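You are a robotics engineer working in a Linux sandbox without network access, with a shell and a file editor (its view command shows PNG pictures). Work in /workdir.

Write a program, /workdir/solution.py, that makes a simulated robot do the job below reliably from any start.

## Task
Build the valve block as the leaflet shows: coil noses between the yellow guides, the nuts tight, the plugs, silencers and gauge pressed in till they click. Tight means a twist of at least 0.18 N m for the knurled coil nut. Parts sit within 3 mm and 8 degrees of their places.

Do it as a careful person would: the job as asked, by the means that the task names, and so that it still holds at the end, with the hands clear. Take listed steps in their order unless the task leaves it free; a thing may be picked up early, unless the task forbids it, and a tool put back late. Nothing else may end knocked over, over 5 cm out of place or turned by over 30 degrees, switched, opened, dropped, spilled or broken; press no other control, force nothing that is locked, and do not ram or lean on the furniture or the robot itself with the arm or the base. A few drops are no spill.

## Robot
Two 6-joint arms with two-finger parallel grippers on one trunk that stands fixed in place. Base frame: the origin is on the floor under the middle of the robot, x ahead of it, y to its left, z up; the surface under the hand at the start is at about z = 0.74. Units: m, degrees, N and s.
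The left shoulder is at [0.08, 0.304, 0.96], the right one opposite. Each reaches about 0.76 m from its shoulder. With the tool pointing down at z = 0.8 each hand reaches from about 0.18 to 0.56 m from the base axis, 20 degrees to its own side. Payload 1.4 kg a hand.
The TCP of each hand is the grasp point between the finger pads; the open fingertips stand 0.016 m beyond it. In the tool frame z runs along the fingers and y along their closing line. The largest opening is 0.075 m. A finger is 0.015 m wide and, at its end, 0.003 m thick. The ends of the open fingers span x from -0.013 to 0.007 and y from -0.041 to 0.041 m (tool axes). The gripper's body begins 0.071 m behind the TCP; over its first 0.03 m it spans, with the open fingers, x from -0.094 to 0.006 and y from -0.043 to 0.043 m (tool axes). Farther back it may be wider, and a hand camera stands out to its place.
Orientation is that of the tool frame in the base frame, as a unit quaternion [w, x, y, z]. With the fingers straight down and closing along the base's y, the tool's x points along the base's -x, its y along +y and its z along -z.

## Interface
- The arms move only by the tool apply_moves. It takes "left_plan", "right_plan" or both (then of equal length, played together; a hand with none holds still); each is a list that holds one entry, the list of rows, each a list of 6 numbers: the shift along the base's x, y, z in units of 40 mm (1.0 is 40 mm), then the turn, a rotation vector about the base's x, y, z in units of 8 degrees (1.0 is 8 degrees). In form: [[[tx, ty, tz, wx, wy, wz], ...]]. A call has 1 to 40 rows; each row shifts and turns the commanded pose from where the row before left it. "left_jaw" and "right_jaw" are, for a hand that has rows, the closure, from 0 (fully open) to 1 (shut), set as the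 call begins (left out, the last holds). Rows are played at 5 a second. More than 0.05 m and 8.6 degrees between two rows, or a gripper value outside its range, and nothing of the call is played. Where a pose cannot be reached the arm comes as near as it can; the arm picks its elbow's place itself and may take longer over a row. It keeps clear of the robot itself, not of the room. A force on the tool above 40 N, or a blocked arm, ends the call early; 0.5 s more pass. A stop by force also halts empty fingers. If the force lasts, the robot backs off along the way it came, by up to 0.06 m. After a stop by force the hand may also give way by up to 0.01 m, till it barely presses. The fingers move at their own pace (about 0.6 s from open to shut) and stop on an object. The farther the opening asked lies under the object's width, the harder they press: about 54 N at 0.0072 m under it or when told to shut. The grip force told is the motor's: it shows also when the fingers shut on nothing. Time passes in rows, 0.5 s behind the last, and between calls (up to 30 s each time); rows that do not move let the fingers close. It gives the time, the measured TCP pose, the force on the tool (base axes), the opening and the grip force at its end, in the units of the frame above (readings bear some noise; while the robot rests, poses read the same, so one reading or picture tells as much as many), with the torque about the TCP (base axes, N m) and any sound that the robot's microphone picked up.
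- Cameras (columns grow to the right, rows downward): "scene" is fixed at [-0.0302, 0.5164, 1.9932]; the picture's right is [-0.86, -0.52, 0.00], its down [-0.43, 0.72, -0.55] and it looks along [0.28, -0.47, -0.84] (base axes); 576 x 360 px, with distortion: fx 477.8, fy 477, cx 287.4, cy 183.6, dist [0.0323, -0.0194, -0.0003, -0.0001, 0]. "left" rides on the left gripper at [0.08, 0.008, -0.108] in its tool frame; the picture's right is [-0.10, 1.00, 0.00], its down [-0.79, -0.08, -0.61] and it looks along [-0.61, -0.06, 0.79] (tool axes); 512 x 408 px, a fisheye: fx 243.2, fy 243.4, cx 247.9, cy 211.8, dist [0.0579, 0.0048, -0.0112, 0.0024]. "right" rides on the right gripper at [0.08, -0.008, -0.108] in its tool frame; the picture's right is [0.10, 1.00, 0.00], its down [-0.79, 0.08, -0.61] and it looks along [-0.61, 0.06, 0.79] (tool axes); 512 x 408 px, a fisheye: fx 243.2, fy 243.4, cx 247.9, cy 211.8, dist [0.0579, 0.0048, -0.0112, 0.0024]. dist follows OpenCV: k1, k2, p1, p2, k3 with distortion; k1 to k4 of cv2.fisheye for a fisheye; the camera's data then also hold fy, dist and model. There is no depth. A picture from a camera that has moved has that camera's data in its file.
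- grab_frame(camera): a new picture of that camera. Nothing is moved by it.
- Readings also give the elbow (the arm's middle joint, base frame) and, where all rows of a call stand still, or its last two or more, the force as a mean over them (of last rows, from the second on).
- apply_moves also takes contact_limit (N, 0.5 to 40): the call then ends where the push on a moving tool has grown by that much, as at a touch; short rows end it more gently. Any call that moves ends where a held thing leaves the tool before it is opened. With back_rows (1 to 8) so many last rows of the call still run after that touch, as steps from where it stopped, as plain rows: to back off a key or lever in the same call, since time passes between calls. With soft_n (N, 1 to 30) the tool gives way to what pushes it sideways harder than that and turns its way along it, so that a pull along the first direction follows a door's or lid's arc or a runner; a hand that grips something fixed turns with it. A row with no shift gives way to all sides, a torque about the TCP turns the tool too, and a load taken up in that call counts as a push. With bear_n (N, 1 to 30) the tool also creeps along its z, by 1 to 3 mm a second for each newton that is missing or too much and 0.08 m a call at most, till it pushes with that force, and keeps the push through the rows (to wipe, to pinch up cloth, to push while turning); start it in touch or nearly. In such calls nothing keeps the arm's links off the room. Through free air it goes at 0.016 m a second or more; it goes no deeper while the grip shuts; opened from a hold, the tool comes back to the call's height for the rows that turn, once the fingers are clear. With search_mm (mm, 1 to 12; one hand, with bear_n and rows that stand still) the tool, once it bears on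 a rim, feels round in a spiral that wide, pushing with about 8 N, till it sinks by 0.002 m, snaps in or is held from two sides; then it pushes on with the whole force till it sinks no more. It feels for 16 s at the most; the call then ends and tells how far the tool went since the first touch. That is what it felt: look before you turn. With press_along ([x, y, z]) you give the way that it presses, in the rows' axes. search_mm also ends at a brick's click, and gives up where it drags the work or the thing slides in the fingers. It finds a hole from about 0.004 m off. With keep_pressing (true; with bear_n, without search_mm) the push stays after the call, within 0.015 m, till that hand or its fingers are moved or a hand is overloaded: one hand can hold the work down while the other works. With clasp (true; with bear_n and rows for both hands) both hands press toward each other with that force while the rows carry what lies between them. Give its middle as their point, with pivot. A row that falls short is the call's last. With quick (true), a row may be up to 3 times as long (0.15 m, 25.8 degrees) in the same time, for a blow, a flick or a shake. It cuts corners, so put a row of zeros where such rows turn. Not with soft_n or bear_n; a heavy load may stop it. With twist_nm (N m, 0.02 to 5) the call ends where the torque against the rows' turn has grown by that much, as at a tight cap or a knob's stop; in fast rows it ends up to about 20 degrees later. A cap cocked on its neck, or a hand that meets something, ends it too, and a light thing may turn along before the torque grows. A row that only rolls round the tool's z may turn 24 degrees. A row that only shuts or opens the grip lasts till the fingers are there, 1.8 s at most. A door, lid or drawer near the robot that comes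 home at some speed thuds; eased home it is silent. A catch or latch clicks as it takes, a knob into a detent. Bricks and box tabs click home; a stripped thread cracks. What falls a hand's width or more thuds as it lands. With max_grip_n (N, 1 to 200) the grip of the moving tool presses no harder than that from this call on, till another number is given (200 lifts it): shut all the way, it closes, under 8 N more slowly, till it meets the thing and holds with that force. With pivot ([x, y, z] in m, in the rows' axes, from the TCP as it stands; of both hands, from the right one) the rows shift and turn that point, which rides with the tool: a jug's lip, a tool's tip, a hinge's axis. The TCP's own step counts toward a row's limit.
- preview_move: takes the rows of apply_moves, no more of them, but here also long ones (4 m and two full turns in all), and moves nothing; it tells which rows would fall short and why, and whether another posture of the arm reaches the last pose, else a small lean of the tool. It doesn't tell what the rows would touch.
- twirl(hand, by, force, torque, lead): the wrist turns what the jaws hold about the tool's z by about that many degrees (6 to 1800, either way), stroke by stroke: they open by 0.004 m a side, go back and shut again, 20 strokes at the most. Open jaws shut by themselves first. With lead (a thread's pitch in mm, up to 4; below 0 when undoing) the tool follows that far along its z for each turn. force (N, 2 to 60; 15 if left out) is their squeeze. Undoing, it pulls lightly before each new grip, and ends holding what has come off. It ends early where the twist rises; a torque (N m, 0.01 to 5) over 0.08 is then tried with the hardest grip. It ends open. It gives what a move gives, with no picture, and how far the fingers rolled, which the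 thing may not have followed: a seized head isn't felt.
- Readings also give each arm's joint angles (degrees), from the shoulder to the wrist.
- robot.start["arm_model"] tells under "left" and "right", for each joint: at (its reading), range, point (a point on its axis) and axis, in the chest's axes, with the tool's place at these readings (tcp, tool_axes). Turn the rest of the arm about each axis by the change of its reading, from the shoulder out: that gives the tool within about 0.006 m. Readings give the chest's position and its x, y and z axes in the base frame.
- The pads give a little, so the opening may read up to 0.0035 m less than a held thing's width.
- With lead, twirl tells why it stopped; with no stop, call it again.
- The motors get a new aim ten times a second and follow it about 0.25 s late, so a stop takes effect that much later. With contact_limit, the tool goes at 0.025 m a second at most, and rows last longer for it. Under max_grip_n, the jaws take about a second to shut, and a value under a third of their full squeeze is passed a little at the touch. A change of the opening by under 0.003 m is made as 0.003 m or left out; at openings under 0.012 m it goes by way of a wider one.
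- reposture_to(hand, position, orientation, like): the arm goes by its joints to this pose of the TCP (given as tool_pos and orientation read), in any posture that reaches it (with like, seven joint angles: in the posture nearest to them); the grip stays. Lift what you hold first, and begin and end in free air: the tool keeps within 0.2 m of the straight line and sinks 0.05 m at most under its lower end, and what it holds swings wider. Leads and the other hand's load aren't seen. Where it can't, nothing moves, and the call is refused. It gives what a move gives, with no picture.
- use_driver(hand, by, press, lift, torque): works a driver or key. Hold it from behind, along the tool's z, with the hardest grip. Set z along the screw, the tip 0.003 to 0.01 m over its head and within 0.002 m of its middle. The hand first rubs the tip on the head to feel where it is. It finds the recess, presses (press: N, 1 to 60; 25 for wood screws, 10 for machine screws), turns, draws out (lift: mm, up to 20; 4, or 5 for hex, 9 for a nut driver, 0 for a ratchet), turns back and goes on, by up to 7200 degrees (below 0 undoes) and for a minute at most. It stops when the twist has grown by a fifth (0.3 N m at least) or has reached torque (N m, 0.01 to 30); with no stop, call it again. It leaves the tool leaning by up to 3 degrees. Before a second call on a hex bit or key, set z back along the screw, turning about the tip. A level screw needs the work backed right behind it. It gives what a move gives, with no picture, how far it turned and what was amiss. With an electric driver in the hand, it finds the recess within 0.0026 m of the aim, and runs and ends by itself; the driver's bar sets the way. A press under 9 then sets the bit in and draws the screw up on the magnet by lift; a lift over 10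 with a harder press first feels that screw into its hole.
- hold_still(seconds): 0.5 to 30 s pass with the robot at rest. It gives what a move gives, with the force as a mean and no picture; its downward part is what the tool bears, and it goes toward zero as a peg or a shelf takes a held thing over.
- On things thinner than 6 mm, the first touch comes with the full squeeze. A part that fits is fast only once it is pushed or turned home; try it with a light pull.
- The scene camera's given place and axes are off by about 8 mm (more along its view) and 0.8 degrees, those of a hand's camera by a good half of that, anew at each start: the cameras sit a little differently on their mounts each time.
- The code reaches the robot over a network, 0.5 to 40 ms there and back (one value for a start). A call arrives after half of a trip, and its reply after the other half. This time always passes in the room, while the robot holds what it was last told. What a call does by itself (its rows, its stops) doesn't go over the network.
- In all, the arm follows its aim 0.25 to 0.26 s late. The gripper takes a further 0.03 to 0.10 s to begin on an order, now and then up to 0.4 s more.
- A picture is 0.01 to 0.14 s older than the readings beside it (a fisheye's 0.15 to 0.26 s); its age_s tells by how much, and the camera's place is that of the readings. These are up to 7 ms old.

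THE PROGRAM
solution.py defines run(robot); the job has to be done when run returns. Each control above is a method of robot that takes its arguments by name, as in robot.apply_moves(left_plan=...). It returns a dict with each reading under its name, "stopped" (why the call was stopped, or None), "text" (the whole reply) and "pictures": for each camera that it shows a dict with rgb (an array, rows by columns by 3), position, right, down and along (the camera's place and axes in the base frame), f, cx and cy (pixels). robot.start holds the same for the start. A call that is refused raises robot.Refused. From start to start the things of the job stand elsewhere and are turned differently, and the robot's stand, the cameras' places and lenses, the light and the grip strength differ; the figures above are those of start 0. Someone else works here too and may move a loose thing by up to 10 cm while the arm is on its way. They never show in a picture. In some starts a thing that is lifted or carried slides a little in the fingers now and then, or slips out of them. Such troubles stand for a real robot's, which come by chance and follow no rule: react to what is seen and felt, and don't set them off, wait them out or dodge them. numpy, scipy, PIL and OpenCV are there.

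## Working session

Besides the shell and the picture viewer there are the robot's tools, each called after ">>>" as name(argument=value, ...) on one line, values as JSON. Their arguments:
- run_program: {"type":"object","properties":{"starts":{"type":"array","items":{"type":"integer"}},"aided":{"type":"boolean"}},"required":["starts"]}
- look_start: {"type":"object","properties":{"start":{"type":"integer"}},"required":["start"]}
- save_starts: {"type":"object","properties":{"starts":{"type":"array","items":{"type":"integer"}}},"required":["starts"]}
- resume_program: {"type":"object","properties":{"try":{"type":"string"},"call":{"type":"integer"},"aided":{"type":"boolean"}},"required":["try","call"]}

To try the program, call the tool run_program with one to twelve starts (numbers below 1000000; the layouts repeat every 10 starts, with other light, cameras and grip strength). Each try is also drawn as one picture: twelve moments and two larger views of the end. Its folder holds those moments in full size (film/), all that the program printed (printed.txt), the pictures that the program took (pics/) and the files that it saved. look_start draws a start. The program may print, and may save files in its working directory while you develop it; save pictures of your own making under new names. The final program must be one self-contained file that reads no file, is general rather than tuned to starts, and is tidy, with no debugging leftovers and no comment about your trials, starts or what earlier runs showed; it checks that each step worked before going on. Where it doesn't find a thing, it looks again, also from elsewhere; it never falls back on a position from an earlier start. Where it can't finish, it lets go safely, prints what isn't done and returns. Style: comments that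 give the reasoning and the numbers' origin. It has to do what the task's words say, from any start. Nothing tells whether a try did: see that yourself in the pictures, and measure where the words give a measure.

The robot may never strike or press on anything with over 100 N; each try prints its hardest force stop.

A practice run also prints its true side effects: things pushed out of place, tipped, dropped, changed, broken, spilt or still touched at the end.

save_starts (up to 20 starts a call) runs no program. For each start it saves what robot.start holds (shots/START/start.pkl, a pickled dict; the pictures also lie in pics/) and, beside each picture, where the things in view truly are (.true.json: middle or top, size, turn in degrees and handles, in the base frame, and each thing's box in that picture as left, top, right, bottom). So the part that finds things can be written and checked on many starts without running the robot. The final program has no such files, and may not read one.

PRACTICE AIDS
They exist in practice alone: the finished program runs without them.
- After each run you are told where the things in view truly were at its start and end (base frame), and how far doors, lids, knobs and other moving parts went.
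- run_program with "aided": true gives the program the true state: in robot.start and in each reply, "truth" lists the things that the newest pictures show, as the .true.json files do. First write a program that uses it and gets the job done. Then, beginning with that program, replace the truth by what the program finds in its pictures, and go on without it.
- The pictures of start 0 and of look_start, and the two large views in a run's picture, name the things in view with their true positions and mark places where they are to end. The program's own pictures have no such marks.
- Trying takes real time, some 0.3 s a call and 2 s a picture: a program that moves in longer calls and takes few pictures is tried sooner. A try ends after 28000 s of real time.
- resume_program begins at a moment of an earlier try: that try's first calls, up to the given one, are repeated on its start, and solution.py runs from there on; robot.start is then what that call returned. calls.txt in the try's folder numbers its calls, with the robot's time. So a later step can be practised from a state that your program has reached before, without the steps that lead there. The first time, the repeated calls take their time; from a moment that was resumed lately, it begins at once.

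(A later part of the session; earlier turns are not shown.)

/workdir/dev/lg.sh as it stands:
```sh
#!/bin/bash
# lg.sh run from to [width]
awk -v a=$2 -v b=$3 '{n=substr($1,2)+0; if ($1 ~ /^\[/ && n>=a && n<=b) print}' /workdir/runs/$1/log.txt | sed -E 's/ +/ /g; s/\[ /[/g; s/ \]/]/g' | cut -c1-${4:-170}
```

```bash
cd /workdir && dev/lg.sh 032_start73 340 420 200 | grep -v "stops so far\|head pan" | grep -v "play l 4 "
```

```text
[340 721] play l 5 tool [518.7 50.1 858.3] F [7.7 -5.2 0.9] w 36.3
[340 721] TURN 28.5 200 0.38 14.4
[342 724] play l 1 tool [517.6 49.9 854.9] F [1.7 -0.5 0.7] w 24.8
[343 724] play l 2 tool [517.7 50.2 854.9] F [1.9 -1.7 0.4] w 24.8
[344 726] TEXT apply_moves stopped in row 3 (left hand): the torque grew by the amount asked; the commanded pose is now the measured one
[345 726] play l 20 tool [517.8 50.2 854.9] F [1. -1.2 -0.1] w 24.8
[346 727] play l 1 tool [517.7 50.7 854.5] F [-0.4 -0.6 -0.6] w 36.7
[347 729] TURN 28.5 200 0.38 0.7
[348 732] play l 12 tool [519. 49.6 893.1] F [-2.4 0.8 -0.3] w 36.7
[350 732] look fi0.85/20 ma0.69/1110 seen 0 sh-1.00 tool [519.1 48. 892.9] ERR [0.3 0.1 7.6] tilt 0 TRUE [-0.3 -0.1 -0.5] yaw 69 
[350 732] MEASURE nut -0.2 sh 0.53 ERR [0.3 0.1 0.3] tilt 0 TRUE [-0.3 -0.1 -0.5] yaw 69
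[350 732] fit_part nut [510. 109. 832.]
[350 732] fetch nut [510. 109. 832.]
[350 732] take left nut w25.6 tilt0 [520. 349. 750.]
[351 740] play l 27 tool [520.3 348.8 844.7] F [0. -0.7 0.6] w 36.7
[353 741] FINDHOLDER solenoid holder True [563.5 408.6 740.]
[353 741] look so0.39/100 nu0.69/72 nu0.69/58 ma0.79/270 seen 2 sh0.69 tool [519.7 347.6 845.6] ERR [2.3 0.9 0.1] tilt 0 
[353 741] TROUBLE a holder has been moved 
[353 741] recover
[354 744] play l 1 tool [519.7 347.2 845.8] F [-0.6 0.3 0.3] w 47.9
[355 745] play l 6 tool [519.3 347.2 870.6] F [0.2 0.4 -0.3] w 47.9
[355 745] fit_part nut [510. 109. 832.]
[355 745] fetch nut [510. 109. 832.]
[355 745] inspect solenoid holder
[355 745] look_at 230 0
[356 752] play l 16 tool [529.7 391.1 872.3] F [1. 0.3 0.7] w 74.8
[358 753] look so0.66/202 nu0.71/72 nu0.82/73 ma0.68/431 seen 2 sh0.71 tool [529.5 391.3 871.6] ERR [1.2 2.2 0.1] tilt 0 
[358 753] take left nut w25.6 tilt0 [519. 349. 750.]
[359 758] play l 16 tool [520.6 349.4 842.7] F [-3.1 -0.7 -0.2] w 36.7
[361 759] look so0.50/164 nu1.00/72 nu0.87/55 ma0.76/185 seen 2 sh1.00 tool [520.7 351. 841.7] ERR [0.1 1.2 0.1] tilt 0 
[362 761] play l 9 tool [520.2 349.4 802.1] F [0.3 0.6 0.1] w 36.7
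[364 762] look nu0.97/72 nu0.80/40 ma0.72/130 so0.54/160 seen 2 sh0.97 tool [519.8 350.6 802.1] ERR [-0.2 1.2 0.3] tilt 0 
[365 764] play l 7 tool [519.7 348.7 773.] F [-1.8 -0.8 0.6] w 36.7
[366 765] restate [0. 0. 0.] dq 0.0 elbow 57
[368 766] look nu0.78/72 nu0.82/34 ma0.57/99 so0.64/154 seen 2 sh0.78 tool [519.7 349.3 773.9] ERR [0.1 1.4 0.4] tilt 0 
[370 769] play l 1 tool [521. 350. 770.9] F [0.3 0.5 1.2] w 24.8
[371 771] play l 8 tool [519.1 349.8 789.6] F [-0.3 -0.2 -1.3] w 24.8
[371 771] insert left [510. 109. 832.]
[371 771] carry_to left [510. 109. 832.] 23.8 90
[373 784] play l 31 foot [1.5 2.2 18.4] lean [-0.3 -0.8] yaw -0.0 F [2.1 -0.6 -0.2] w 24.8
[375 785] look ma0.74/1101 seen 1 sh0.70 foot [-0.9 3.6 18.3] lean [-0.7 -0.5] yaw -0.0 ERR [1. 0.5 0.8] tilt 1 TRUE [-2. 3. 17.5] yaw -67 grip [0.7 0.1 20.6]
[376 787] play l 5 foot [0.2 1.6 12.5] lean [-0.5 -0.4] yaw -0.0 F [1.5 -0.4 0.8] w 24.8
[378 788] look ma0.73/1100 seen 1 sh0.67 foot [-1.5 2.2 12.6] lean [-0.5 -0.3] yaw 0.0 ERR [1.4 0.1 1.1] tilt 1 TRUE [-3. 2.1 11.5] yaw -67 grip [0.6 0.1 20.6]
[383 794] press [510. 109. 860.] 4
[384 797] play l 11 foot [0.2 0.3 7.] lean [-0.1 -0.2] yaw -0.0 F [1.1 -0.5 2.6] w 24.8
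[384 797] start_nut left
[385 799] play l 5 foot [0. -1. 8.3] lean [-0.2 -0.] yaw -0.0 F [8.9 -3.9 1.] w 24.8
[386 801] play l 7 foot [0.4 -0.9 8.3] lean [-0.3 -0.2] yaw -0.0 F [-3.8 1. -3.8] w 24.8
[387 802] play l 2 foot [-0.4 -0.1 7.4] lean [-0.3 -0.3] yaw 0.0 F [-3.3 3.1 -0.3] w 24.8
[387 802] PULL True -0.0 foot [-0.4 -0.1 7.4] lean [-0.3 -0.3] yaw 0.0
[387 802] let_go left placed
[388 803] play l 1 foot [-0.7 -0.4 8.] lean [-0.3 -0.3] yaw 0.0 F [0.1 0.7 1.] w 36.7
[389 805] play l 7 tool [512.7 107. 897.8] F [7.6 -4.3 1.] w 36.7
[390 806] restate [-0.1 1. -0.7] dq 0.1 elbow 42
[392 807] look ma0.76/1139 seen 0 sh-1.00 tool [512.2 108.8 896.9] ERR [-0.6 -0.4 1.5] tilt 0 TRUE [-0.2 -0.1 6.5] yaw -82 
[392 807] MEASURE nut 7.1 sh 0.61 ERR [0.2 0.2 0.6] tilt 0 TRUE [-0.2 -0.1 6.5] yaw -82
[392 807] tighten nut [510. 109. 832.]
[392 807] strokes nut [510. 109. 832.]
[393 814] play l 31 tool [527.4 102.5 885.3] F [-1.2 0.7 -0.9] w 36.7
[395 815] look ma0.74/904 seen 0 sh-1.00 tool [528.6 103.7 886.1] ERR [0.2 0.2 0.6] tilt 0 TRUE [-0.2 -0.1 6.5] yaw -82 
[396 818] play l 8 tool [521.4 105. 874.] F [-1.5 0.2 5.] w 36.7
[402 826] play l 1 tool [521.8 105.3 875.] F [11.4 -4.6 2.5] w 0.0
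[403 827] play l 1 tool [522.3 105.2 876.1] F [0.6 -0.6 0.5] w 37.0
[405 828] look ma0.74/820 seen 0 sh-1.00 tool [522.3 105.6 875.9] ERR [0.2 0.2 0.6] tilt 0 TRUE [-0.2 -0.1 6.5] yaw -78 
[411 836] play l 1 tool [519.7 103.5 876.2] F [-10.5 4.6 -2.7] w 16.6
[412 837] play l 1 tool [521.1 103.9 877.6] F [-3. 2. -1.3] w 36.7
[413 838] restate [0. 0. 0.] dq 0.2 elbow 36
[415 838] look ma0.74/822 seen 0 sh-1.00 tool [521.6 104.9 877.9] ERR [0.2 0.2 0.6] tilt 0 TRUE [-0.2 -0.1 6.5] yaw -77 
[415 838] TROUBLE the fingers missed the nut 
[415 838] recover
[416 840] play l 1 tool [521.9 105.2 877.6] F [-0.9 0.7 -0.7] w 47.7
[417 842] play l 6 tool [536.5 101.7 907.2] F [1.8 0.4 0.6] w 47.7
[417 842] fit_part nut [510. 109. 832.]
[419 843] look ma0.76/937 seen 0 sh-1.00 tool [536. 101.4 906.9] ERR [0.2 0.2 0.6] tilt 0 TRUE [-0.2 -0.1 6.5] yaw -77 
[419 843] MEASURE nut 7.9 sh 0.77 ERR [0.2 0.3 1.4] tilt 0 TRUE [-0.2 -0.1 6.5] yaw -77
[419 843] tighten nut [510. 109. 832.]
[419 843] strokes nut [510. 109. 832.]
[420 846] play l 7 tool [508.6 107.9 883.4] F [-0.6 0.2 -0.6] w 36.7
```

```bash
cd /workdir && dev/lg.sh 032_start74 85 200 200 | grep -v "stops so far\|head pan" | grep -v "play . 4 "
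```

```text
[86 175] look so0.68/191 co0.92/147 nu0.71/72 nu0.81/77 nu0.86/73 ma0.50/1104 seen 4 sh0.92 tool [487.3 388.6 866.9] ERR [-4.3 -3.5 -0.] tilt 0 
[87 178] play l 13 tool [501.5 362.4 804.3] F [-1.2 -0.3 0.2] w 35.3
[89 179] look co0.86/154 nu0.65/75 nu0.69/72 nu0.75/61 ma0.63/710 so0.63/205 seen 4 sh0.86 tool [501.3 363.5 804.8] ERR [-3.7 -3.3 0.2] tilt 0 
[90 182] play l 7 tool [501.4 361.8 776.3] F [-0.4 1.1 0.4] w 35.3
[92 183] look co0.73/132 nu0.57/74 nu0.63/68 nu0.70/56 ma0.53/365 so0.58/190 seen 4 sh0.73 tool [501.4 361.7 776.7] ERR [-3.8 -3.6 0.4] tilt 0 
[94 186] play l 1 tool [501.1 361.3 773.6] F [-0.4 0. 0.5] w 23.2
[95 188] play l 8 tool [498.2 360.7 790.1] F [0.2 1.2 -0.3] w 23.2
[95 188] insert left [510. -48. 803.]
[95 188] carry_to left [510. -48. 803.] 53.5 0
[96 194] play l 25 foot [-0.6 -4.4 50.7] lean [-0.1 1.1] yaw -0.3 F [1. -1.2 -0.7] w 23.2
[98 195] look ma0.71/1025 seen 1 sh0.66 foot [-1.1 -4. 48.8] lean [-0.1 2.4] yaw -0.5 ERR [0. -1.2 2.6] tilt 3 TRUE [-1.2 -2.2 46.4] yaw 0 grip [15.3 0. 20.1]
[99 197] play l 6 foot [-0.7 -2.9 38.7] lean [-0.1 0.9] yaw -0.0 F [1.7 -0.4 -0.5] w 23.2
[101 198] look ma0.70/1058 seen 1 sh0.68 foot [-1.1 -2.8 38.6] lean [-0. 1.2] yaw -0.1 ERR [0.7 -1.1 2.3] tilt 4 TRUE [-1.8 -1.4 36.4] yaw 0 grip [15.4 0. 20.2]
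[106 205] press [505. -44. 864.] 4
[107 208] play l 13 foot [-0. -2.6 26.8] lean [0.4 0.9] yaw 0.0 F [0.3 -0.4 0.2] w 23.2
[107 208] press [505. -44. 827.] 8
[108 212] play l 17 foot [0.1 -1.4 11.] lean [0.2 0.2] yaw 0.2 F [-2.7 2.7 5.6] w 23.2
[108 212] press [505. -45. 827.] 8
[109 215] play l 14 foot [0.6 -1.3 10.4] lean [0.1 0.3] yaw 3.6 F [-4.1 3.6 5.2] w 23.2
[109 215] press [505. -44. 827.] 8
[110 219] play l 17 foot [0.4 -1.1 9.3] lean [-0.3 0.4] yaw -3.8 F [-3.6 3.5 3.2] w 23.2
[110 219] press [505. -45. 827.] 8
[111 224] play l 21 foot [-0.2 -0.9 9.1] lean [1.5 0.3] yaw 5.8 F [-2.2 2.8 7.7] w 23.2
[111 224] press [506. -43. 827.] 8
[112 229] play l 23 foot [-0.5 -1. 8.4] lean [-0.9 0.2] yaw -5.7 F [-4. 2.2 6.3] w 23.2
[112 229] TROUBLE the coil does not go down 
[112 229] recover
[113 232] play l 10 foot [-0.8 -3.9 41.6] lean [-1. 1.7] yaw -5.4 F [0. 0.3 -1.4] w 23.2
[113 232] set_aside left
[113 232] set_down left [280. 330. 740.]
[113 232] carry_to left [280. 330. 740.] 20
[114 240] play l 32 tool [274.5 334.9 784.1] F [-0.1 -0.6 0.9] w 23.2
[115 241] restate [0. 0. 0.] dq 0.0 elbow 154
[117 242] look ma0.49/372 seen 1 sh0.65 tool [274.3 334.8 783.9] ERR [-4.2 -3.4 3.3] tilt 2 grip [15.4 -0. 20.2]
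[117 242] press [276. 334. 765.] 3
[118 246] play l 13 tool [273. 333. 768.2] F [-4.9 0.3 10.] w 23.2
[118 246] let_go left loose
[119 247] play l 1 tool [272.4 332.7 768.2] F [0.4 0.1 -1.4] w 35.3
[120 249] play l 7 tool [271.6 331.6 801.9] F [-0.1 -0.1 -0.6] w 35.3
[120 249] fit_part coil [510. -48. 803.]
[120 249] fetch coil [510. -48. 803.]
[120 249] hunt coil
[120 249] look_at 240 0
[121 255] play l 19 tool [275.7 313.2 877.9] F [-1.5 0.1 0.6] w 75.1
[123 256] look nu0.92/77 nu0.91/76 ma0.40/795 seen 2 sh-1.00 tool [275.5 311.4 879.8] ERR [-3.4 -4.3 0.4] tilt 0 
[123 256] examine coil 
[123 256] look_at 190 50 30
[124 267] play l 10 tool [279.9 304.9 826.7] F [0.1 0.7 0.3] w 75.1
[126 268] look nu0.89/80 ma0.80/25 seen 1 sh-1.00 tool [279.7 304.9 826.3] ERR [-3.4 -4.3 0.4] tilt 0 
[126 268] look_at 190 -50 30
[127 273] play l 22 tool [257.5 329.7 827.9] F [0.8 -0.8 1.6] w 75.1
[129 274] look nu0.78/80 nu0.88/72 ma0.60/636 seen 2 sh-1.00 tool [257.2 329.5 827.2] ERR [-3.4 -4.3 0.4] tilt 0 
[129 274] look_at 190 0 5
[130 278] play l 12 tool [296.7 313.2 826.] F [-0.6 1. 0.4] w 75.1
[132 279] look so0.76/88 nu0.81/21 nu0.85/78 nu0.95/79 ma0.49/621 seen 3 sh-1.00 tool [297. 313.1 826.] ERR [-3.4 -4.3 0.4] tilt 0 
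[132 279] MAKEOUT 0.83 [276.7 325.6 757.9] up [0. -0. 1.] ERR [-0.8 -2.4 2.9] tilt 0
[132 279] HUNTED coil [276.7 325.6 755.] up [-0. 0. 1.] ERR [-0.8 -2.4 0.] tilt 0
[132 279] take right coil w42.5 tilt50 [277. 326. 740.]
[132 279] park left
[133 312] play l 16 tool [230.1 508.6 987.4] F [-1.3 -0.1 -1.4] w 75.1
[135 322] play r 44 tool [250.1 304.3 863.5] F [0.6 -1. 0.3] w 52.9
[137 323] look co0.45/142 ma0.62/8 seen 1 sh0.98 tool [248.8 303.3 856.9] ERR [-2.4 -2.5 0.] tilt 0 
[138 327] play r 13 tool [268.5 327.5 795.] F [-1.2 -1.2 0.] w 52.9
[140 328] look co0.89/142 seen 1 sh0.89 tool [267.7 328.1 794.3] ERR [-2. -2.1 0.1] tilt 0 
[141 330] play r 7 tool [268.9 327.7 768.7] F [-0.9 -1.2 -0.1] w 52.9
[143 331] look co0.92/116 seen 1 sh0.92 tool [268.2 328. 768.6] ERR [-1.8 -2.2 0.1] tilt 0 
[146 335] play r 1 tool [270.4 326.4 763.] F [0.3 1.4 -1.] w 41.2
[147 337] play r 8 tool [268.3 320.7 773.1] F [-0.6 -0.5 -1.7] w 41.2
[148 339] play r 5 tool [269.2 323.9 762.8] F [-1.2 -2.3 1.] w 41.2
[148 339] let_go right loose
[149 340] play r 1 tool [269.1 323.6 761.1] F [0.5 -0.6 -0.1] w 53.3
[150 342] play r 7 tool [268.6 321.6 788.] F [0.2 0.6 -0.8] w 53.3
[150 342] TROUBLE the coil is caught 
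[150 342] recover
[151 342] play r 1 tool [268.4 321.5 789.] F [-2.5 -6.7 0.5] w 64.3
[152 344] play r 6 tool [268.5 320.2 812.] F [0.3 0.4 -0.4] w 64.3
[152 344] fit_part coil [510. -48. 803.]
[152 344] fetch coil [510. -48. 803.]
[152 344] take left coil w24 tilt40 [277. 323. 738.]
[152 344] park right
[153 359] play r 40 tool [278.9 -460.3 989.] F [1.1 -1.1 0.3] w 64.3
[154 366] play l 17 tool [274.6 326.4 833.3] F [-0.6 -0.1 1.1] w 34.9
[156 367] look co0.90/154 ma0.60/404 seen 1 sh0.90 tool [274.3 326.4 830.7] ERR [-0.8 -1.8 0.3] tilt 0 
[157 369] play l 8 tool [274.8 323.9 793.1] F [0.7 -0.3 1.4] w 34.9
[158 370] restate [0. 0. -0.1] dq 0.0 elbow 151
[160 371] look co0.90/147 ma0.59/368 seen 1 sh0.90 tool [275.2 323.2 792.8] ERR [-0.9 -2.2 0.4] tilt 0 
[161 373] play l 7 tool [273.7 323.9 764.4] F [-0.4 0.4 1.4] w 34.9
[163 374] look co0.76/144 ma0.63/325 seen 1 sh0.76 tool [273.7 322.9 764.9] ERR [-0.9 -2. 0.5] tilt 0 
[164 375] play l 1 tool [274.8 322.3 765.1] F [0.3 -0.4 0.6] w 23.2
[165 377] play l 8 tool [271.4 321.3 787.7] F [0.6 0.4 -1.9] w 23.2
[165 377] insert left [510. -48. 803.]
[165 377] carry_to left [510. -48. 803.] 53.5 0
[166 384] play l 33 foot [-0.2 -2.3 53.3] lean [-0.2 0.5] yaw -0.0 F [0.5 -1.3 0.7] w 23.2
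[168 386] look pl0.80/75 ma0.72/1117 seen 2 sh0.87 foot [-4.2 -3.2 52.6] lean [-0. -0.1] yaw -0.1 ERR [0.6 -0.9 1.2] tilt 1 TRUE [-4.8 -2.4 51.4] yaw 0 grip [14.4 0.1 21.1]
[169 388] play l 7 foot [-0.9 -4.2 42.1] lean [-0.1 0.9] yaw -0.3 F [-1.5 1.6 -1.4] w 23.2
[171 389] look ma0.73/1204 seen 1 sh0.88 foot [-1.5 -4.2 42.] lean [-0.2 0.9] yaw -0.3 ERR [0.5 -1.2 0.7] tilt 0 TRUE [-2. -2.8 41.4] yaw 0 grip [14.4 0. 21.1]
[176 396] press [508. -46. 864.] 4
[177 399] play l 13 foot [-0.6 -2.1 23.6] lean [0.4 1.2] yaw 0.0 F [0.5 0.9 -1.] w 23.2
[177 399] press [508. -46. 828.] 8
[178 403] play l 16 foot [-0.2 -2.2 -0.7] lean [0.1 0.6] yaw 0.1 F [-0.8 0. 2.3] w 23.2
[178 403] let_go left placed
[179 404] play l 1 foot [-0.1 -2.1 -1.5] lean [0. 0.6] yaw 0.1 F [0.1 0.9 -0.8] w 35.3
[180 406] play l 7 tool [505.6 -44.4 853.8] F [0.2 0.3 -1.1] w 35.3
[181 407] restate [0.1 0. 0.] dq 0.1 elbow 48
[183 408] look ma0.71/1149 seen 0 sh-1.00 tool [505.1 -45.3 854.1] ERR [-0.7 -2.4 -0.8] tilt 0 TRUE [0.6 0.4 -0.6] yaw 1 
[183 408] MEASURE coil -0.2 sh 0.79 ERR [-0.2 -0.5 0.4] tilt 0 TRUE [0.6 0.4 -0.6] yaw 1
[183 408] fit_part nut [575. 48. 833.]
[183 408] fetch nut [575. 48. 833.]
[183 408] take left nut w25.6 tilt40 [451. 398. 750.]
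[184 415] play l 18 tool [447.2 391.9 834.5] F [2.1 -1.3 -0.4] w 35.3
[186 416] look so0.76/107 nu0.74/81 nu0.67/66 seen 2 sh0.74 tool [447.3 391.7 833.7] ERR [-4. -3.2 0.2] tilt 0 
[187 419] play l 8 tool [451.4 394.4 800.1] F [-0.2 0.6 0.8] w 35.3
[189 420] look nu0.72/79 nu0.56/72 so0.66/105 seen 2 sh0.72 tool [451.7 394.7 799.8] ERR [-3.7 -3. 0.3] tilt 0 
[190 422] play l 7 tool [451.5 394.8 772.] F [0.9 -0.2 1.1] w 35.3
[192 423] look nu0.79/80 nu0.44/75 so0.58/99 seen 2 sh0.79 tool [451.4 394.9 772.5] ERR [-4.1 -3. 0.4] tilt 0 
[194 426] play l 1 tool [450.2 394.7 768.4] F [1.2 -0.2 0.3] w 24.8
[195 428] play l 8 tool [446.8 393. 788.7] F [1.2 0.2 -2.8] w 24.8
[195 428] insert left [575. 48. 833.]
[195 428] carry_to left [575. 48. 833.] 23.8 90
[196 433] play l 23 foot [-0.9 -3.4 23.4] lean [-0.1 0.2] yaw -0.0 F [-3.7 1.8 -1.] w 24.8
[198 434] look ma0.68/953 seen 1 sh0.94 foot [-0.4 -5.4 23.5] lean [-0.2 0.] yaw 0.0 ERR [0.6 -1.1 1.] tilt 1 TRUE [-1. -4.3 22.5] yaw -68 grip [6.5 -0. 17.7]
[199 436] play l 7 foot [-0.6 -3.6 11.5] lean [-0.1 0.6] yaw -0.0 F [-2. 1.3 -1.3] w 24.8
```

```bash
cd /workdir && ls && wc -l src/*.py && ls runs | tail -12
```

```text
dev
log.txt
pics
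runs
shots
solution.py
src
start0
   109 src/10_geom.py
   366 src/20_vision.py
    95 src/25_search.py
    83 src/30_things.py
   134 src/40_kinematics.py
    76 src/45_hand.py
   200 src/50_arm.py
   446 src/60_world.py
   266 src/70_plan.py
   470 src/80_job.py
  2245 total
030_start1
031_start1
032_start71
032_start72
032_start73
032_start74
032_start75
032_start77
032_start83
032_start84
032_start85
032_start87
```

```bash
cd /workdir && cat src/80_job.py
```

```text
# ---------------------------------------------------------------------------
# The job.
# ---------------------------------------------------------------------------

NUT_WIDTH = GRIPS["nut"][0].width


class Job:
    def __init__(self, robot):
        self.world = World()
        self.arms = [Arm(robot, side) for side in ("left", "right")]
        self.working = None
        self.detours = itertools.cycle([(0, 0, 0), (-30, 60, 0), (0, 190, 5)])

    # ----- getting about

    def park(self, arm):
        """Fold the arm to its own side, clear of a wall at the bench's end."""
        right, left = self.world.bench_sides()
        out = np.clip((-right if arm.mirror > 0 else left) - 170, 300, 520) - abs(arm.shoulder[1])
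        azimuth = -arm.mirror * np.arcsin(out / 270)
        place = arm.shoulder + (270 * np.cos(azimuth), 270 * np.sin(azimuth), 30)
        arm.play(way(self.world, arm, pose(place, hand_down(azimuth, 15 * DEG)), arm.opening))

    def go(self, arm, goal, opening=None):
        for other in self.arms:
            if other is not arm and self.working is not arm and self.working in (None, other):
                self.park(other)
        self.working = arm
        arm.play(way(self.world, arm, goal, max(opening or 0, arm.opening)), opening)

    def nearest_arm(self, point):
        return min(self.arms, key=lambda arm: norm(point - arm.shoulder) - 60 * (arm is self.working))

    def look_at(self, point, distance, side=0, slope=5):
        arm = self.nearest_arm(point)
        self.go(arm, viewpoint(self.world, arm, point, distance, side, slope), FULL_OPENING)
        return self.world.look(arm)

    # ----- finding things

    def survey(self):
        """Look over the bench from high up; nothing is known yet, so the hands stay 250 mm above it."""
        world, self.working = self.world, None
        # Each repeat looks from somewhat elsewhere.
        aside = next(self.detours)

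        def move(arm, x, y, tilt):
            axes = hand_down(arm.mirror * (300 - y) / 1200, tilt * DEG)
            goal = joints_for(arm.shoulder, pose((x, -arm.mirror * y, 1005), axes))
            arm.play([*joint_line(arm.q, goal), goal], FULL_OPENING)

        shots = {arm: [] for arm in self.arms}
        for arm in self.arms:
            move(arm, 400, 300, 10)
            shots[arm].append((arm.picture(), arm.q))
        views = []
        for stop in ((420, 70, 15), (340, 130, 5), (500, 160, 28), (380, -20, 25)):
            for arm in self.arms:
                if arm.calibration.sightings and len(world.holders) == len(STOCK):
                    continue
                move(arm, *np.add(stop, aside))
                shots[arm].append((arm.picture(), arm.q))
                move(arm, 400, 300, 10)
                if arm.gain is None:
                    arm.meet_camera([picture for picture, _ in shots[arm]])
                for picture, q in shots[arm][::-1]:
                    view = arm.view(picture, q, FULL_OPENING)
                    if world.anchor(arm, view, q) or arm.calibration.sightings:
                        world.map_bench(view)
                        views.append(view)
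                shots[arm] = []
            if views:
                world.find_leaflet(views)
            for view in views:
                world.find_holders(view)
        if not all(arm.calibration.sightings for arm in self.arms) or len(world.holders) < len(STOCK):
            world.decoys.clear()
            raise Trouble("the manifold and its two holders are not all to be seen")

    def inspect(self, holder):
        """Look at a holder from up to three sides, till it and its parts are known."""
        world = self.world
        for side in (0, 45, -45):
            view, _ = self.look_at(holder.position + UP * 20, 230, side)
            if holder.name not in STOCK:
                world.find_holder(view, holder, holder.pose, np.arange(0, 180, 7.5) * DEG, 60)
                world.find_stock(view, holder)
                world.name_holder(holder)
                # With its parts and nests known, the holder tells the camera's height far better.
                world.track(self.working, view)
            world.find_stock(view, holder)
            if holder.state != "doubtful" and holder.name in STOCK and not world.unseen(holder):
                return
        if holder.name not in STOCK:
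            world.holders.remove(holder)
            world.decoys.append(holder)
            raise Trouble("what was taken for a holder shows no parts")
        for kind in world.unseen(holder):
            world.parts.append(Body(kind, SHAPES[kind], holder.pose, "lost"))

    def take_stock(self):
        if len(self.world.holders) < len(STOCK) or not all(arm.calibration.sightings for arm in self.arms):
            self.survey()
        for holder in self.world.holders:
            self.inspect(holder)

    def hunt(self, part):
        """Look for a lost part on a seat under it, then from three sides round where it was, then all over."""
        world, last, start = self.world, part.position * (1, 1, 0) + BENCH_TOP * UP, part.pose
        for seat in world.seats(part.name):
            if norm(seat[:2, 3] - last[:2]) < 25 and world.vacant(part, seat):
                with contextlib.suppress(Unreachable):
                    if self.examine(part, seat[:3, 3] + UP * (part.shape.height / 2 + 4)):
                        return
        right, left = world.bench_sides()
        spots = [np.array([x, y, BENCH_TOP]) for x in (300, 470, 640)
                 for y in np.arange(max(right, -700) + 100, min(left, 700), 180)]
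        spots.sort(key=lambda spot: norm(spot - last))
        looks = [(last, side) for side in (0, 60, -60)] + [(spot, 0) for spot in spots]
        tried = []
        for point, side in looks:
            with contextlib.suppress(Unreachable):
                for middle in world.suspects(self.look_at(point + UP * 20, 240, side)[0], part, point):
                    if sum(norm(middle - other) < 20 for other in tried) < 2:
                        tried.append(middle)
                        if self.examine(part, middle):
                            return
        part.pose = start
        raise Trouble(f"a {part.name} is nowhere to be seen")

    def examine(self, part, middle):
        """Look closely at a place from three sides; True if the lost part is there."""
        views = [self.look_at(middle, 190, side, slope)[0] for side, slope in ((50, 30), (-50, 30), (0, 5))]
        part.pose = pose(middle - UP * part.shape.height / 2)
        if self.world.make_out(views, part) > 0.5:
            part.state = "loose"
            self.world.put_to_rest(part)
        return part.state == "loose"

    # ----- taking and carrying

    def take(self, arm, part, grip, place):
        """Pick the part up with a grip that was planned for it at this place."""
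        world, planned = self.world, place @ grip.tool
        part.pose = place
        # The first picture has to look down on the part, and from a tilted hand it has to reach it.
        sight, ahead = part.middle - carry(planned, arm.calibration.mount[:3, 3]), planned[:3, 2] * (1, 1, 0)
        rise = max(70, 110 + sight[2])
        slope = min(np.arcsin(norm(ahead)) + 8 * DEG, 58 * DEG)
        back = max(0, 110 * np.tan(slope) - norm(sight[:2])) * (sight @ ahead > 60)
        self.go(arm, shifted(planned, UP * rise - back * unit(ahead)), grip.width + GAP)
        view, seen = world.look(arm)
        if any(holder.state == "doubtful" and part in world.riders(holder) for holder in world.holders):
            raise Trouble("a holder has been moved")
        if part not in seen:
            part.state = "lost"
            raise Trouble(f"the {part.name} is not where it was")
        part.pose = turned_like(part.name, part.pose, place)
        tools = np.array([shifted(part.pose @ grip.tool, UP * rise) for rise in (0, 14, 28)])
        if (norm(difference(tools[0], planned)[:3]) > 12 or slack(arm, tools).min() < 0
                or room(world, arm, tools, grip.width + GAP, [part]).min() < -0.5):
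            raise Trouble(f"the {part.name} needs another grip")
        views = [view]
        for rise in (28, 0):
            arm.glide(shifted(part.pose @ grip.tool, UP * rise), step=7)
            if part in world.look_closer(arm, views, seen):
                raise Trouble(f"the {part.name} is no longer there")
        arm.settle(part.pose @ grip.tool, ORIGIN, 1.5, 1.4)
        if norm(difference(part.pose @ grip.tool, arm.tool)[:3]) > 4.5:
            raise Trouble(f"the hand does not get down to the {part.name}")
        arm.set_opening(0)
        if not (10 < arm.opening < grip.width + 4 if grip.rough else -4 < arm.opening - grip.width < 1.5):
            raise Trouble(f"the fingers missed the {part.name}")
        # Closing, the pads centre the part and set it square to them.
        off = as_six(inverse(arm.tool) @ part.pose @ grip.tool) * (1, 0, 1, 0, 1, 0)
        arm.held, arm.heard, part.state = part, "", "held"
        arm.grip = arm.first_grip = nudge(off) @ inverse(grip.tool)
        start = arm.tool
        arm.glide(shifted(start, UP * 26), step=5)
        # Fingers that pinch the nest too lift the holder, whose edge weighs 4.5 N and holds the arm back.
        if arm.tool[2, 3] - start[2, 3] < 11 or arm.force[2] < -3.8:
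            arm.glide(start, step=4)
            self.let_go(arm, "placed" if world.at_seat(part) else "loose")
            raise Trouble(f"the {part.name} is caught")
        if world.over_manifold(part.middle):
            arm.glide(shifted(start, UP * 50), step=5)      # clear of a stem

    def let_go(self, arm, state):
        arm.set_opening(arm.opening + GAP + 1)
        arm.held.state, arm.held = state, None
        arm.glide(shifted(arm.tool, UP * 35), step=8)

    def carry_to(self, arm, place, rise, turn=0):
        """Bring the held part over the place, turned whichever way round suits the arm; gives that pose.

        A round part is set so that the arm can go on turning it clockwise by `turn` degrees.
        """
        part = arm.held
        places = alike(part.name, place)
        cost = awkwardness(self.world, arm, places @ inverse(arm.grip), arm.opening + 1, [part], rise)
        cost = cost + sum(np.isinf(np.roll(cost, k + 1)) for k in range(turn // 10))
        place = places[np.where(np.isfinite(cost), cost, 100 - slack(arm, places @ inverse(arm.grip))).argmin()]
        self.go(arm, shifted(place, UP * rise) @ inverse(arm.grip))
        self.world.look(arm)
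        return place

    def set_down(self, arm, place):
        place = self.carry_to(arm, place, 20)
        arm.press(place @ inverse(arm.grip), 3, step=4)
        part = arm.held
        self.let_go(arm, "loose")
        part.pose = at_level(part.shape, part.pose, BENCH_TOP)

    def set_aside(self, arm):
        """Put the held part on the bare bench, lying as it is held; how it comes to rest has to be seen afterwards."""
        part = arm.held
        attitude = pose(matrix=part.pose[:3, :3])
        places = np.array([at_level(part.shape, spot @ upright(0, 0, 0, a * DEG) @ attitude, BENCH_TOP + rise)
                           for rise in (0, 6) for spot in free_spots(self.world, [arm]) for a in range(0, 360, 15)])
        cost = awkwardness(self.world, arm, places @ inverse(arm.grip), arm.opening + 1, [part], 20)
        self.set_down(arm, places[(cost + np.linspace(0, 3, len(cost))).argmin()])
        part.state = "lost"

    def fetch(self, kind, seat):
        """Get a part of this kind into a hand that can bring it to the seat; gives that arm."""
        world = self.world
        for _ in range(10):
            for holder in world.holders:
                if holder.state == "doubtful" and kind in STOCK[holder.name]:
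                    self.inspect(holder)
            for part in world.parts:
                if (part.name, part.state) == (kind, "lost"):
                    self.hunt(part)
            # A part that fell on the manifold is in the way and comes first; elsewhere, fallen ones come last.
            parts = [part for part in world.loose(kind) if world.over_manifold(part.middle)] or world.loose(kind)
            fallen = [part for part in parts if not stands(part.pose)]
            plan = (plan_leg(world, self.arms, [part for part in parts if part not in fallen], seat)
                    or plan_leg(world, self.arms, [part for part in fallen if not world.crowded(part)], seat)
                    or plan_rescue(world, self.arms, fallen or parts))
            if plan is None:
                # The parts may not lie as they are thought to, so they are looked for anew.
                for part in parts:
                    part.state = "lost"
                raise Trouble(f"no grip brings a {kind} to its place")
            arm, part, place, grip, goal = plan
            self.take(arm, part, grip, place)
            if goal is seat:
                return arm
            if goal is None:
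                self.set_aside(arm)
            else:
                self.set_down(arm, goal)
                part.state = "lost" if part in fallen else "loose"
        raise Trouble(f"no {kind} could be fetched")

    # ----- fitting

    def insert(self, arm, seat):
        """Set the held part on its stem or in its port, and push it home; gives the seat as the part is turned."""
        part, world = arm.held, self.world
        rim, inside, push = ENTRY[part.name]
        seat = self.carry_to(arm, seat, rim + 14, 90 * (part.name == "nut"))
        ahead = unit(np.cross(arm.tool[:3, 1], UP))

        def above(rise, forth=0.0, turn=0.0):
            return shifted(seat @ upright(0, 0, 0, turn), UP * rise + forth * ahead) @ inverse(arm.grip)

        def height():
            return part.position[2] - seat[2, 3]

        # The pads centre the part, so a miss is likeliest along them.
        for attempt, forth in enumerate((0, 0, 2, -2, 4, -4)):
            arm.glide(shifted(arm.tool, UP * max(0, rim + 2 - height())), above(rim + 4, forth), step=3)
            world.look(arm)
            if arm.slide < 9:
                arm.settle(above(rim + 3, forth), arm.grip[:3, 3], 0.6, 1.5)
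                # A part that stops far above the rim already stands on it, and has slid unseen.
                arm.grip = shifted(arm.grip, (height() - rim) * (height() > rim + 12) * -arm.tool[2, :3])
            if arm.slide >= 9:
                raise Trouble(f"the {part.name} hangs from the fingertips")
            arm.press(above(rim - 3, forth), push)
            if attempt and height() > inside:
                arm.feel_in(max(push, 8), 4)
                arm.press(shifted(arm.tool, -UP), push)
            entered = world.at_seat(part) and height() <= inside or "snap" in arm.heard
            if self.start_nut(arm) if part.name == "nut" else entered:
                break
        else:
            raise Trouble(f"the {part.name} does not go in")
        if part.name == "coil":
            # A nose that lands on a guide stays 8.7 mm too high, and is turned off it.
            for turn in (0, 4, -4, 8, -8):
                arm.press(above(0, turn=turn * DEG), 8, step=4)
                if height() < 4.5:
                    break
            else:
                raise Trouble("the coil does not go down")
        elif part.name != "nut":
            for attempt, force in enumerate((14, 20, 26, 20, 30)):
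                if "snap" in arm.heard:
                    break
                if attempt == 3:
                    # A part that is held askew jams in its port; let go, it stands straight, and is gripped so.
                    arm.set_opening(arm.opening + GAP)
                    arm.settle(above(1), ORIGIN, 1, 1.5)
                    arm.set_opening(0)
                arm.press(above(0), force, step=4)
            if "snap" not in arm.heard:
                raise Trouble(f"the {part.name} does not click")
        return seat

    def start_nut(self, arm):
        """Turn the held nut as far as the arm goes; True if its thread then holds it."""
        nut = arm.held
        tools = np.array([turned(arm.tool, -UP * a * DEG, nut.position) for a in range(0, 130, 8)])
        count = np.r_[np.isfinite(awkwardness(self.world, arm, tools[1:], arm.opening + 1, [nut], 8)), False].argmin()
        path = arm.calibration.joints(tools[:count + 1])
        arm.play([*(arm.bearing(q, 3) for q in path), path[-1], path[-1]])
        return arm.holds_fast()

    def strokes(self, nut, seat):
        """The arm, and its hand's poses, for the longest clockwise stroke round a nut.

        Held 3 mm higher than for carrying, the pads stay off the coil and meet the nut all the way down.
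        """
        best = (-np.inf, None, None)
        for arm, grip in itertools.product(self.arms, GRIPS["nut"]):
            tools = np.array([upright(*seat[:3, 3] + 3 * UP, -a * DEG) for a in range(0, 360, 8)]) @ grip.tool
            able = np.isfinite(awkwardness(self.world, arm, tools, grip.width, [nut], 8))
            for first in np.flatnonzero(able & ~np.roll(able, 1)):
                count = np.roll(able, -first).argmin()
                stroke = np.roll(tools, -first, 0)[:count]
                merit = count * np.cos(grip.tilt * DEG) * (1.3 if arm is self.working else 1)
                merit /= 1 + mishaps_near(self.world, stroke).max()
                best = max(best, (merit, arm, stroke), key=lambda entry: entry[0])
        if best[1] is None or len(best[2]) < 3:
            raise Trouble("no hand can turn the nut")
        return best[1:]

    def turn_nut(self, arm, seat, tool, angles, squeeze, torque):
        """One stroke from this pose and back; gives the angle at which the torque was reached, or None."""
        for rise in (0, 3):
            arm.settle(shifted(tool, UP * rise), ORIGIN, 2, 1.5)
            arm.set_opening(0, squeeze)
            # Fingers that close on the coil's top edge stay wider, and would take it for a tight nut.
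            if -3 < arm.opening - NUT_WIDTH < 0.7:
                break
            arm.set_opening(NUT_WIDTH + GAP)
            self.world.look(arm)
        else:
            raise Trouble("the fingers missed the nut")
        arm.play([arm.q] * 2)
        start = arm.tool
        path = arm.calibration.joints(np.array([turned(start, -UP * a * DEG, seat[:3, 3]) for a in angles]))
        free = arm.play([*path, path[-1]], twist_nm=torque)
        angle = -yaw_of(arm.tool @ inverse(start)) / DEG
        angle = wrap(angle - 150, 360) + 150
        arm.set_opening(NUT_WIDTH + GAP)
        back = [turned(tool, -UP * a * DEG, seat[:3, 3]) for a in (*np.arange(angle, 0, -8), 0, 0, 0)]
        arm.play(arm.calibration.joints(np.array(back)))
        return None if free else angle

    def tighten(self, nut, seat):
        """Run the nut down its six turns with a light grip, then pull it up slowly with the hardest."""
        arm, tools = self.strokes(nut, seat)
        sweep = 8 * (len(tools) - 1)
        # The stroke begins near a joint's limit, so the hand comes and goes where it can rise straight.
        door = (slack(arm, pose(UP * 30) @ tools) > DEG).argmax()
        self.go(arm, shifted(tools[door], UP * 30), NUT_WIDTH + GAP)
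        self.world.look(arm)
        arm.glide(*tools[door::-1], step=7)
        briskly, slowly = np.arange(8, sweep + 1, 8), np.arange(1.5, min(sweep, 30), 1.5)
        for stroke in range(8 * 360 // sweep + 3):
            if self.turn_nut(arm, seat, tools[0], briskly, 25, 0.15) is not None:
                # Twice the 0.18 N m asked for, as the reading is rough; the pads slip from about 0.45 N m on.
                for torque in (0.38, 0.38, 0.38, 0.3):
                    angle = self.turn_nut(arm, seat, tools[0], slowly, FULL_SQUEEZE, torque)
                    if angle is not None and angle < 4:
                        arm.glide(*tools[:door + 1], shifted(tools[door], UP * 35), step=8)
                        return
            if stroke % 3 == 2:
                self.world.look(arm)
        raise Trouble("the nut does not get tight")

    def check_seat(self, part, seat, highest):
        """Check that a part that was let go sits on its seat, and no more than this high over it."""
        for side in (None, 50, -50):
            view, _ = self.world.look(self.working) if side is None else self.look_at(part.middle, 200, side)
            best = (MATCHED, None)
            for rise in (0, 4, 8):
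                part.pose = shifted(seat, UP * rise)
                share, _, _ = fit(view, self.world.scene(), {part: spread((0.2, 0.2, 3), (0.3, 0.3, 3))},
                                  reaches=(5, 3, 2, 1.5))
                best = max(best, (share[part], part.pose), key=lambda entry: entry[0])
            part.pose = seat if best[1] is None else best[1]
            if best[1] is not None and part.position[2] - seat[2, 3] < highest:
                return
        part.state = "lost"
        raise Trouble(f"the {part.name} is not on its seat")

    def fit_part(self, kind, seat):
        part = next((part for part in self.world.parts if (part.name, part.state) == (kind, "placed")), None)
        if part:
            seat = turned_like(kind, seat, part.pose)
        else:
            arm = self.fetch(kind, seat)
            part, seat = arm.held, self.insert(arm, seat)
            self.let_go(arm, "placed")
        if kind == "nut":
            self.check_seat(part, seat, ENTRY[kind][0] + 3)
            self.tighten(part, seat)
        self.check_seat(part, seat, 3)
        part.state = "home"

    def recover(self):
        """Get the working hand empty and clear."""
        arm = self.working
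        seated = arm.held and self.world.at_seat(arm.held)
        if seated and (arm.holds_fast() if arm.held.name == "nut" else "snap" in arm.heard):
            self.let_go(arm, "placed")
        elif arm.held:
            arm.glide(shifted(arm.tool, UP * 45), step=6)
            self.set_aside(arm)
        else:
            arm.set_opening(min(arm.opening + GAP, FULL_OPENING))
            arm.glide(shifted(arm.tool, UP * 30), step=8)

    def persist(self, step, *arguments, tries=12):
        """Do a step, clearing up and beginning it anew after trouble."""
        for attempt in range(tries):
            try:
                if self.working and (attempt or self.working.held):
                    self.recover()
                return step(*arguments)
            # A fit to a poor picture may also fail in its arithmetic.
            except (Trouble, ValueError, cv2.error) as trouble:
                self.note(trouble)
                self.world.mishaps += [self.working.tool] if self.working else []
        raise Trouble("a step failed again and again")

    def build(self):
        world = self.world
        for kind in SEATS:
            # The seat that is hardest to reach comes first, while its neighbours are still empty.
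            model = Body(kind, SHAPES[kind], np.eye(4))
            ease = [-seat_costs(world, self.arms, model, seat, GRIPS[kind]).min() for seat in world.seats(kind)]
            for seat in world.seats(kind)[np.argsort(ease, kind="stable")]:
                self.persist(self.fit_part, kind, seat)

    def withdraw(self):
        if self.working:
            self.park(self.working)

    def note(self, trouble):
        print("Trouble:", trouble)


def run(robot):
    job = Job(robot)
    for steps in ((job.take_stock, job.build), (job.withdraw,)):
        try:
            for step in steps:
                job.persist(step, tries=1 if step == job.build else 5)
        except Trouble as trouble:
            print("Giving up:", trouble)
    for kind, seats in SEATS.items():
        count = len(seats) - sum((part.name, part.state) == (kind, "home") for part in job.world.parts)
        if count:
            print(f"Not done: {count} of {len(seats)} {kind}s.")
```

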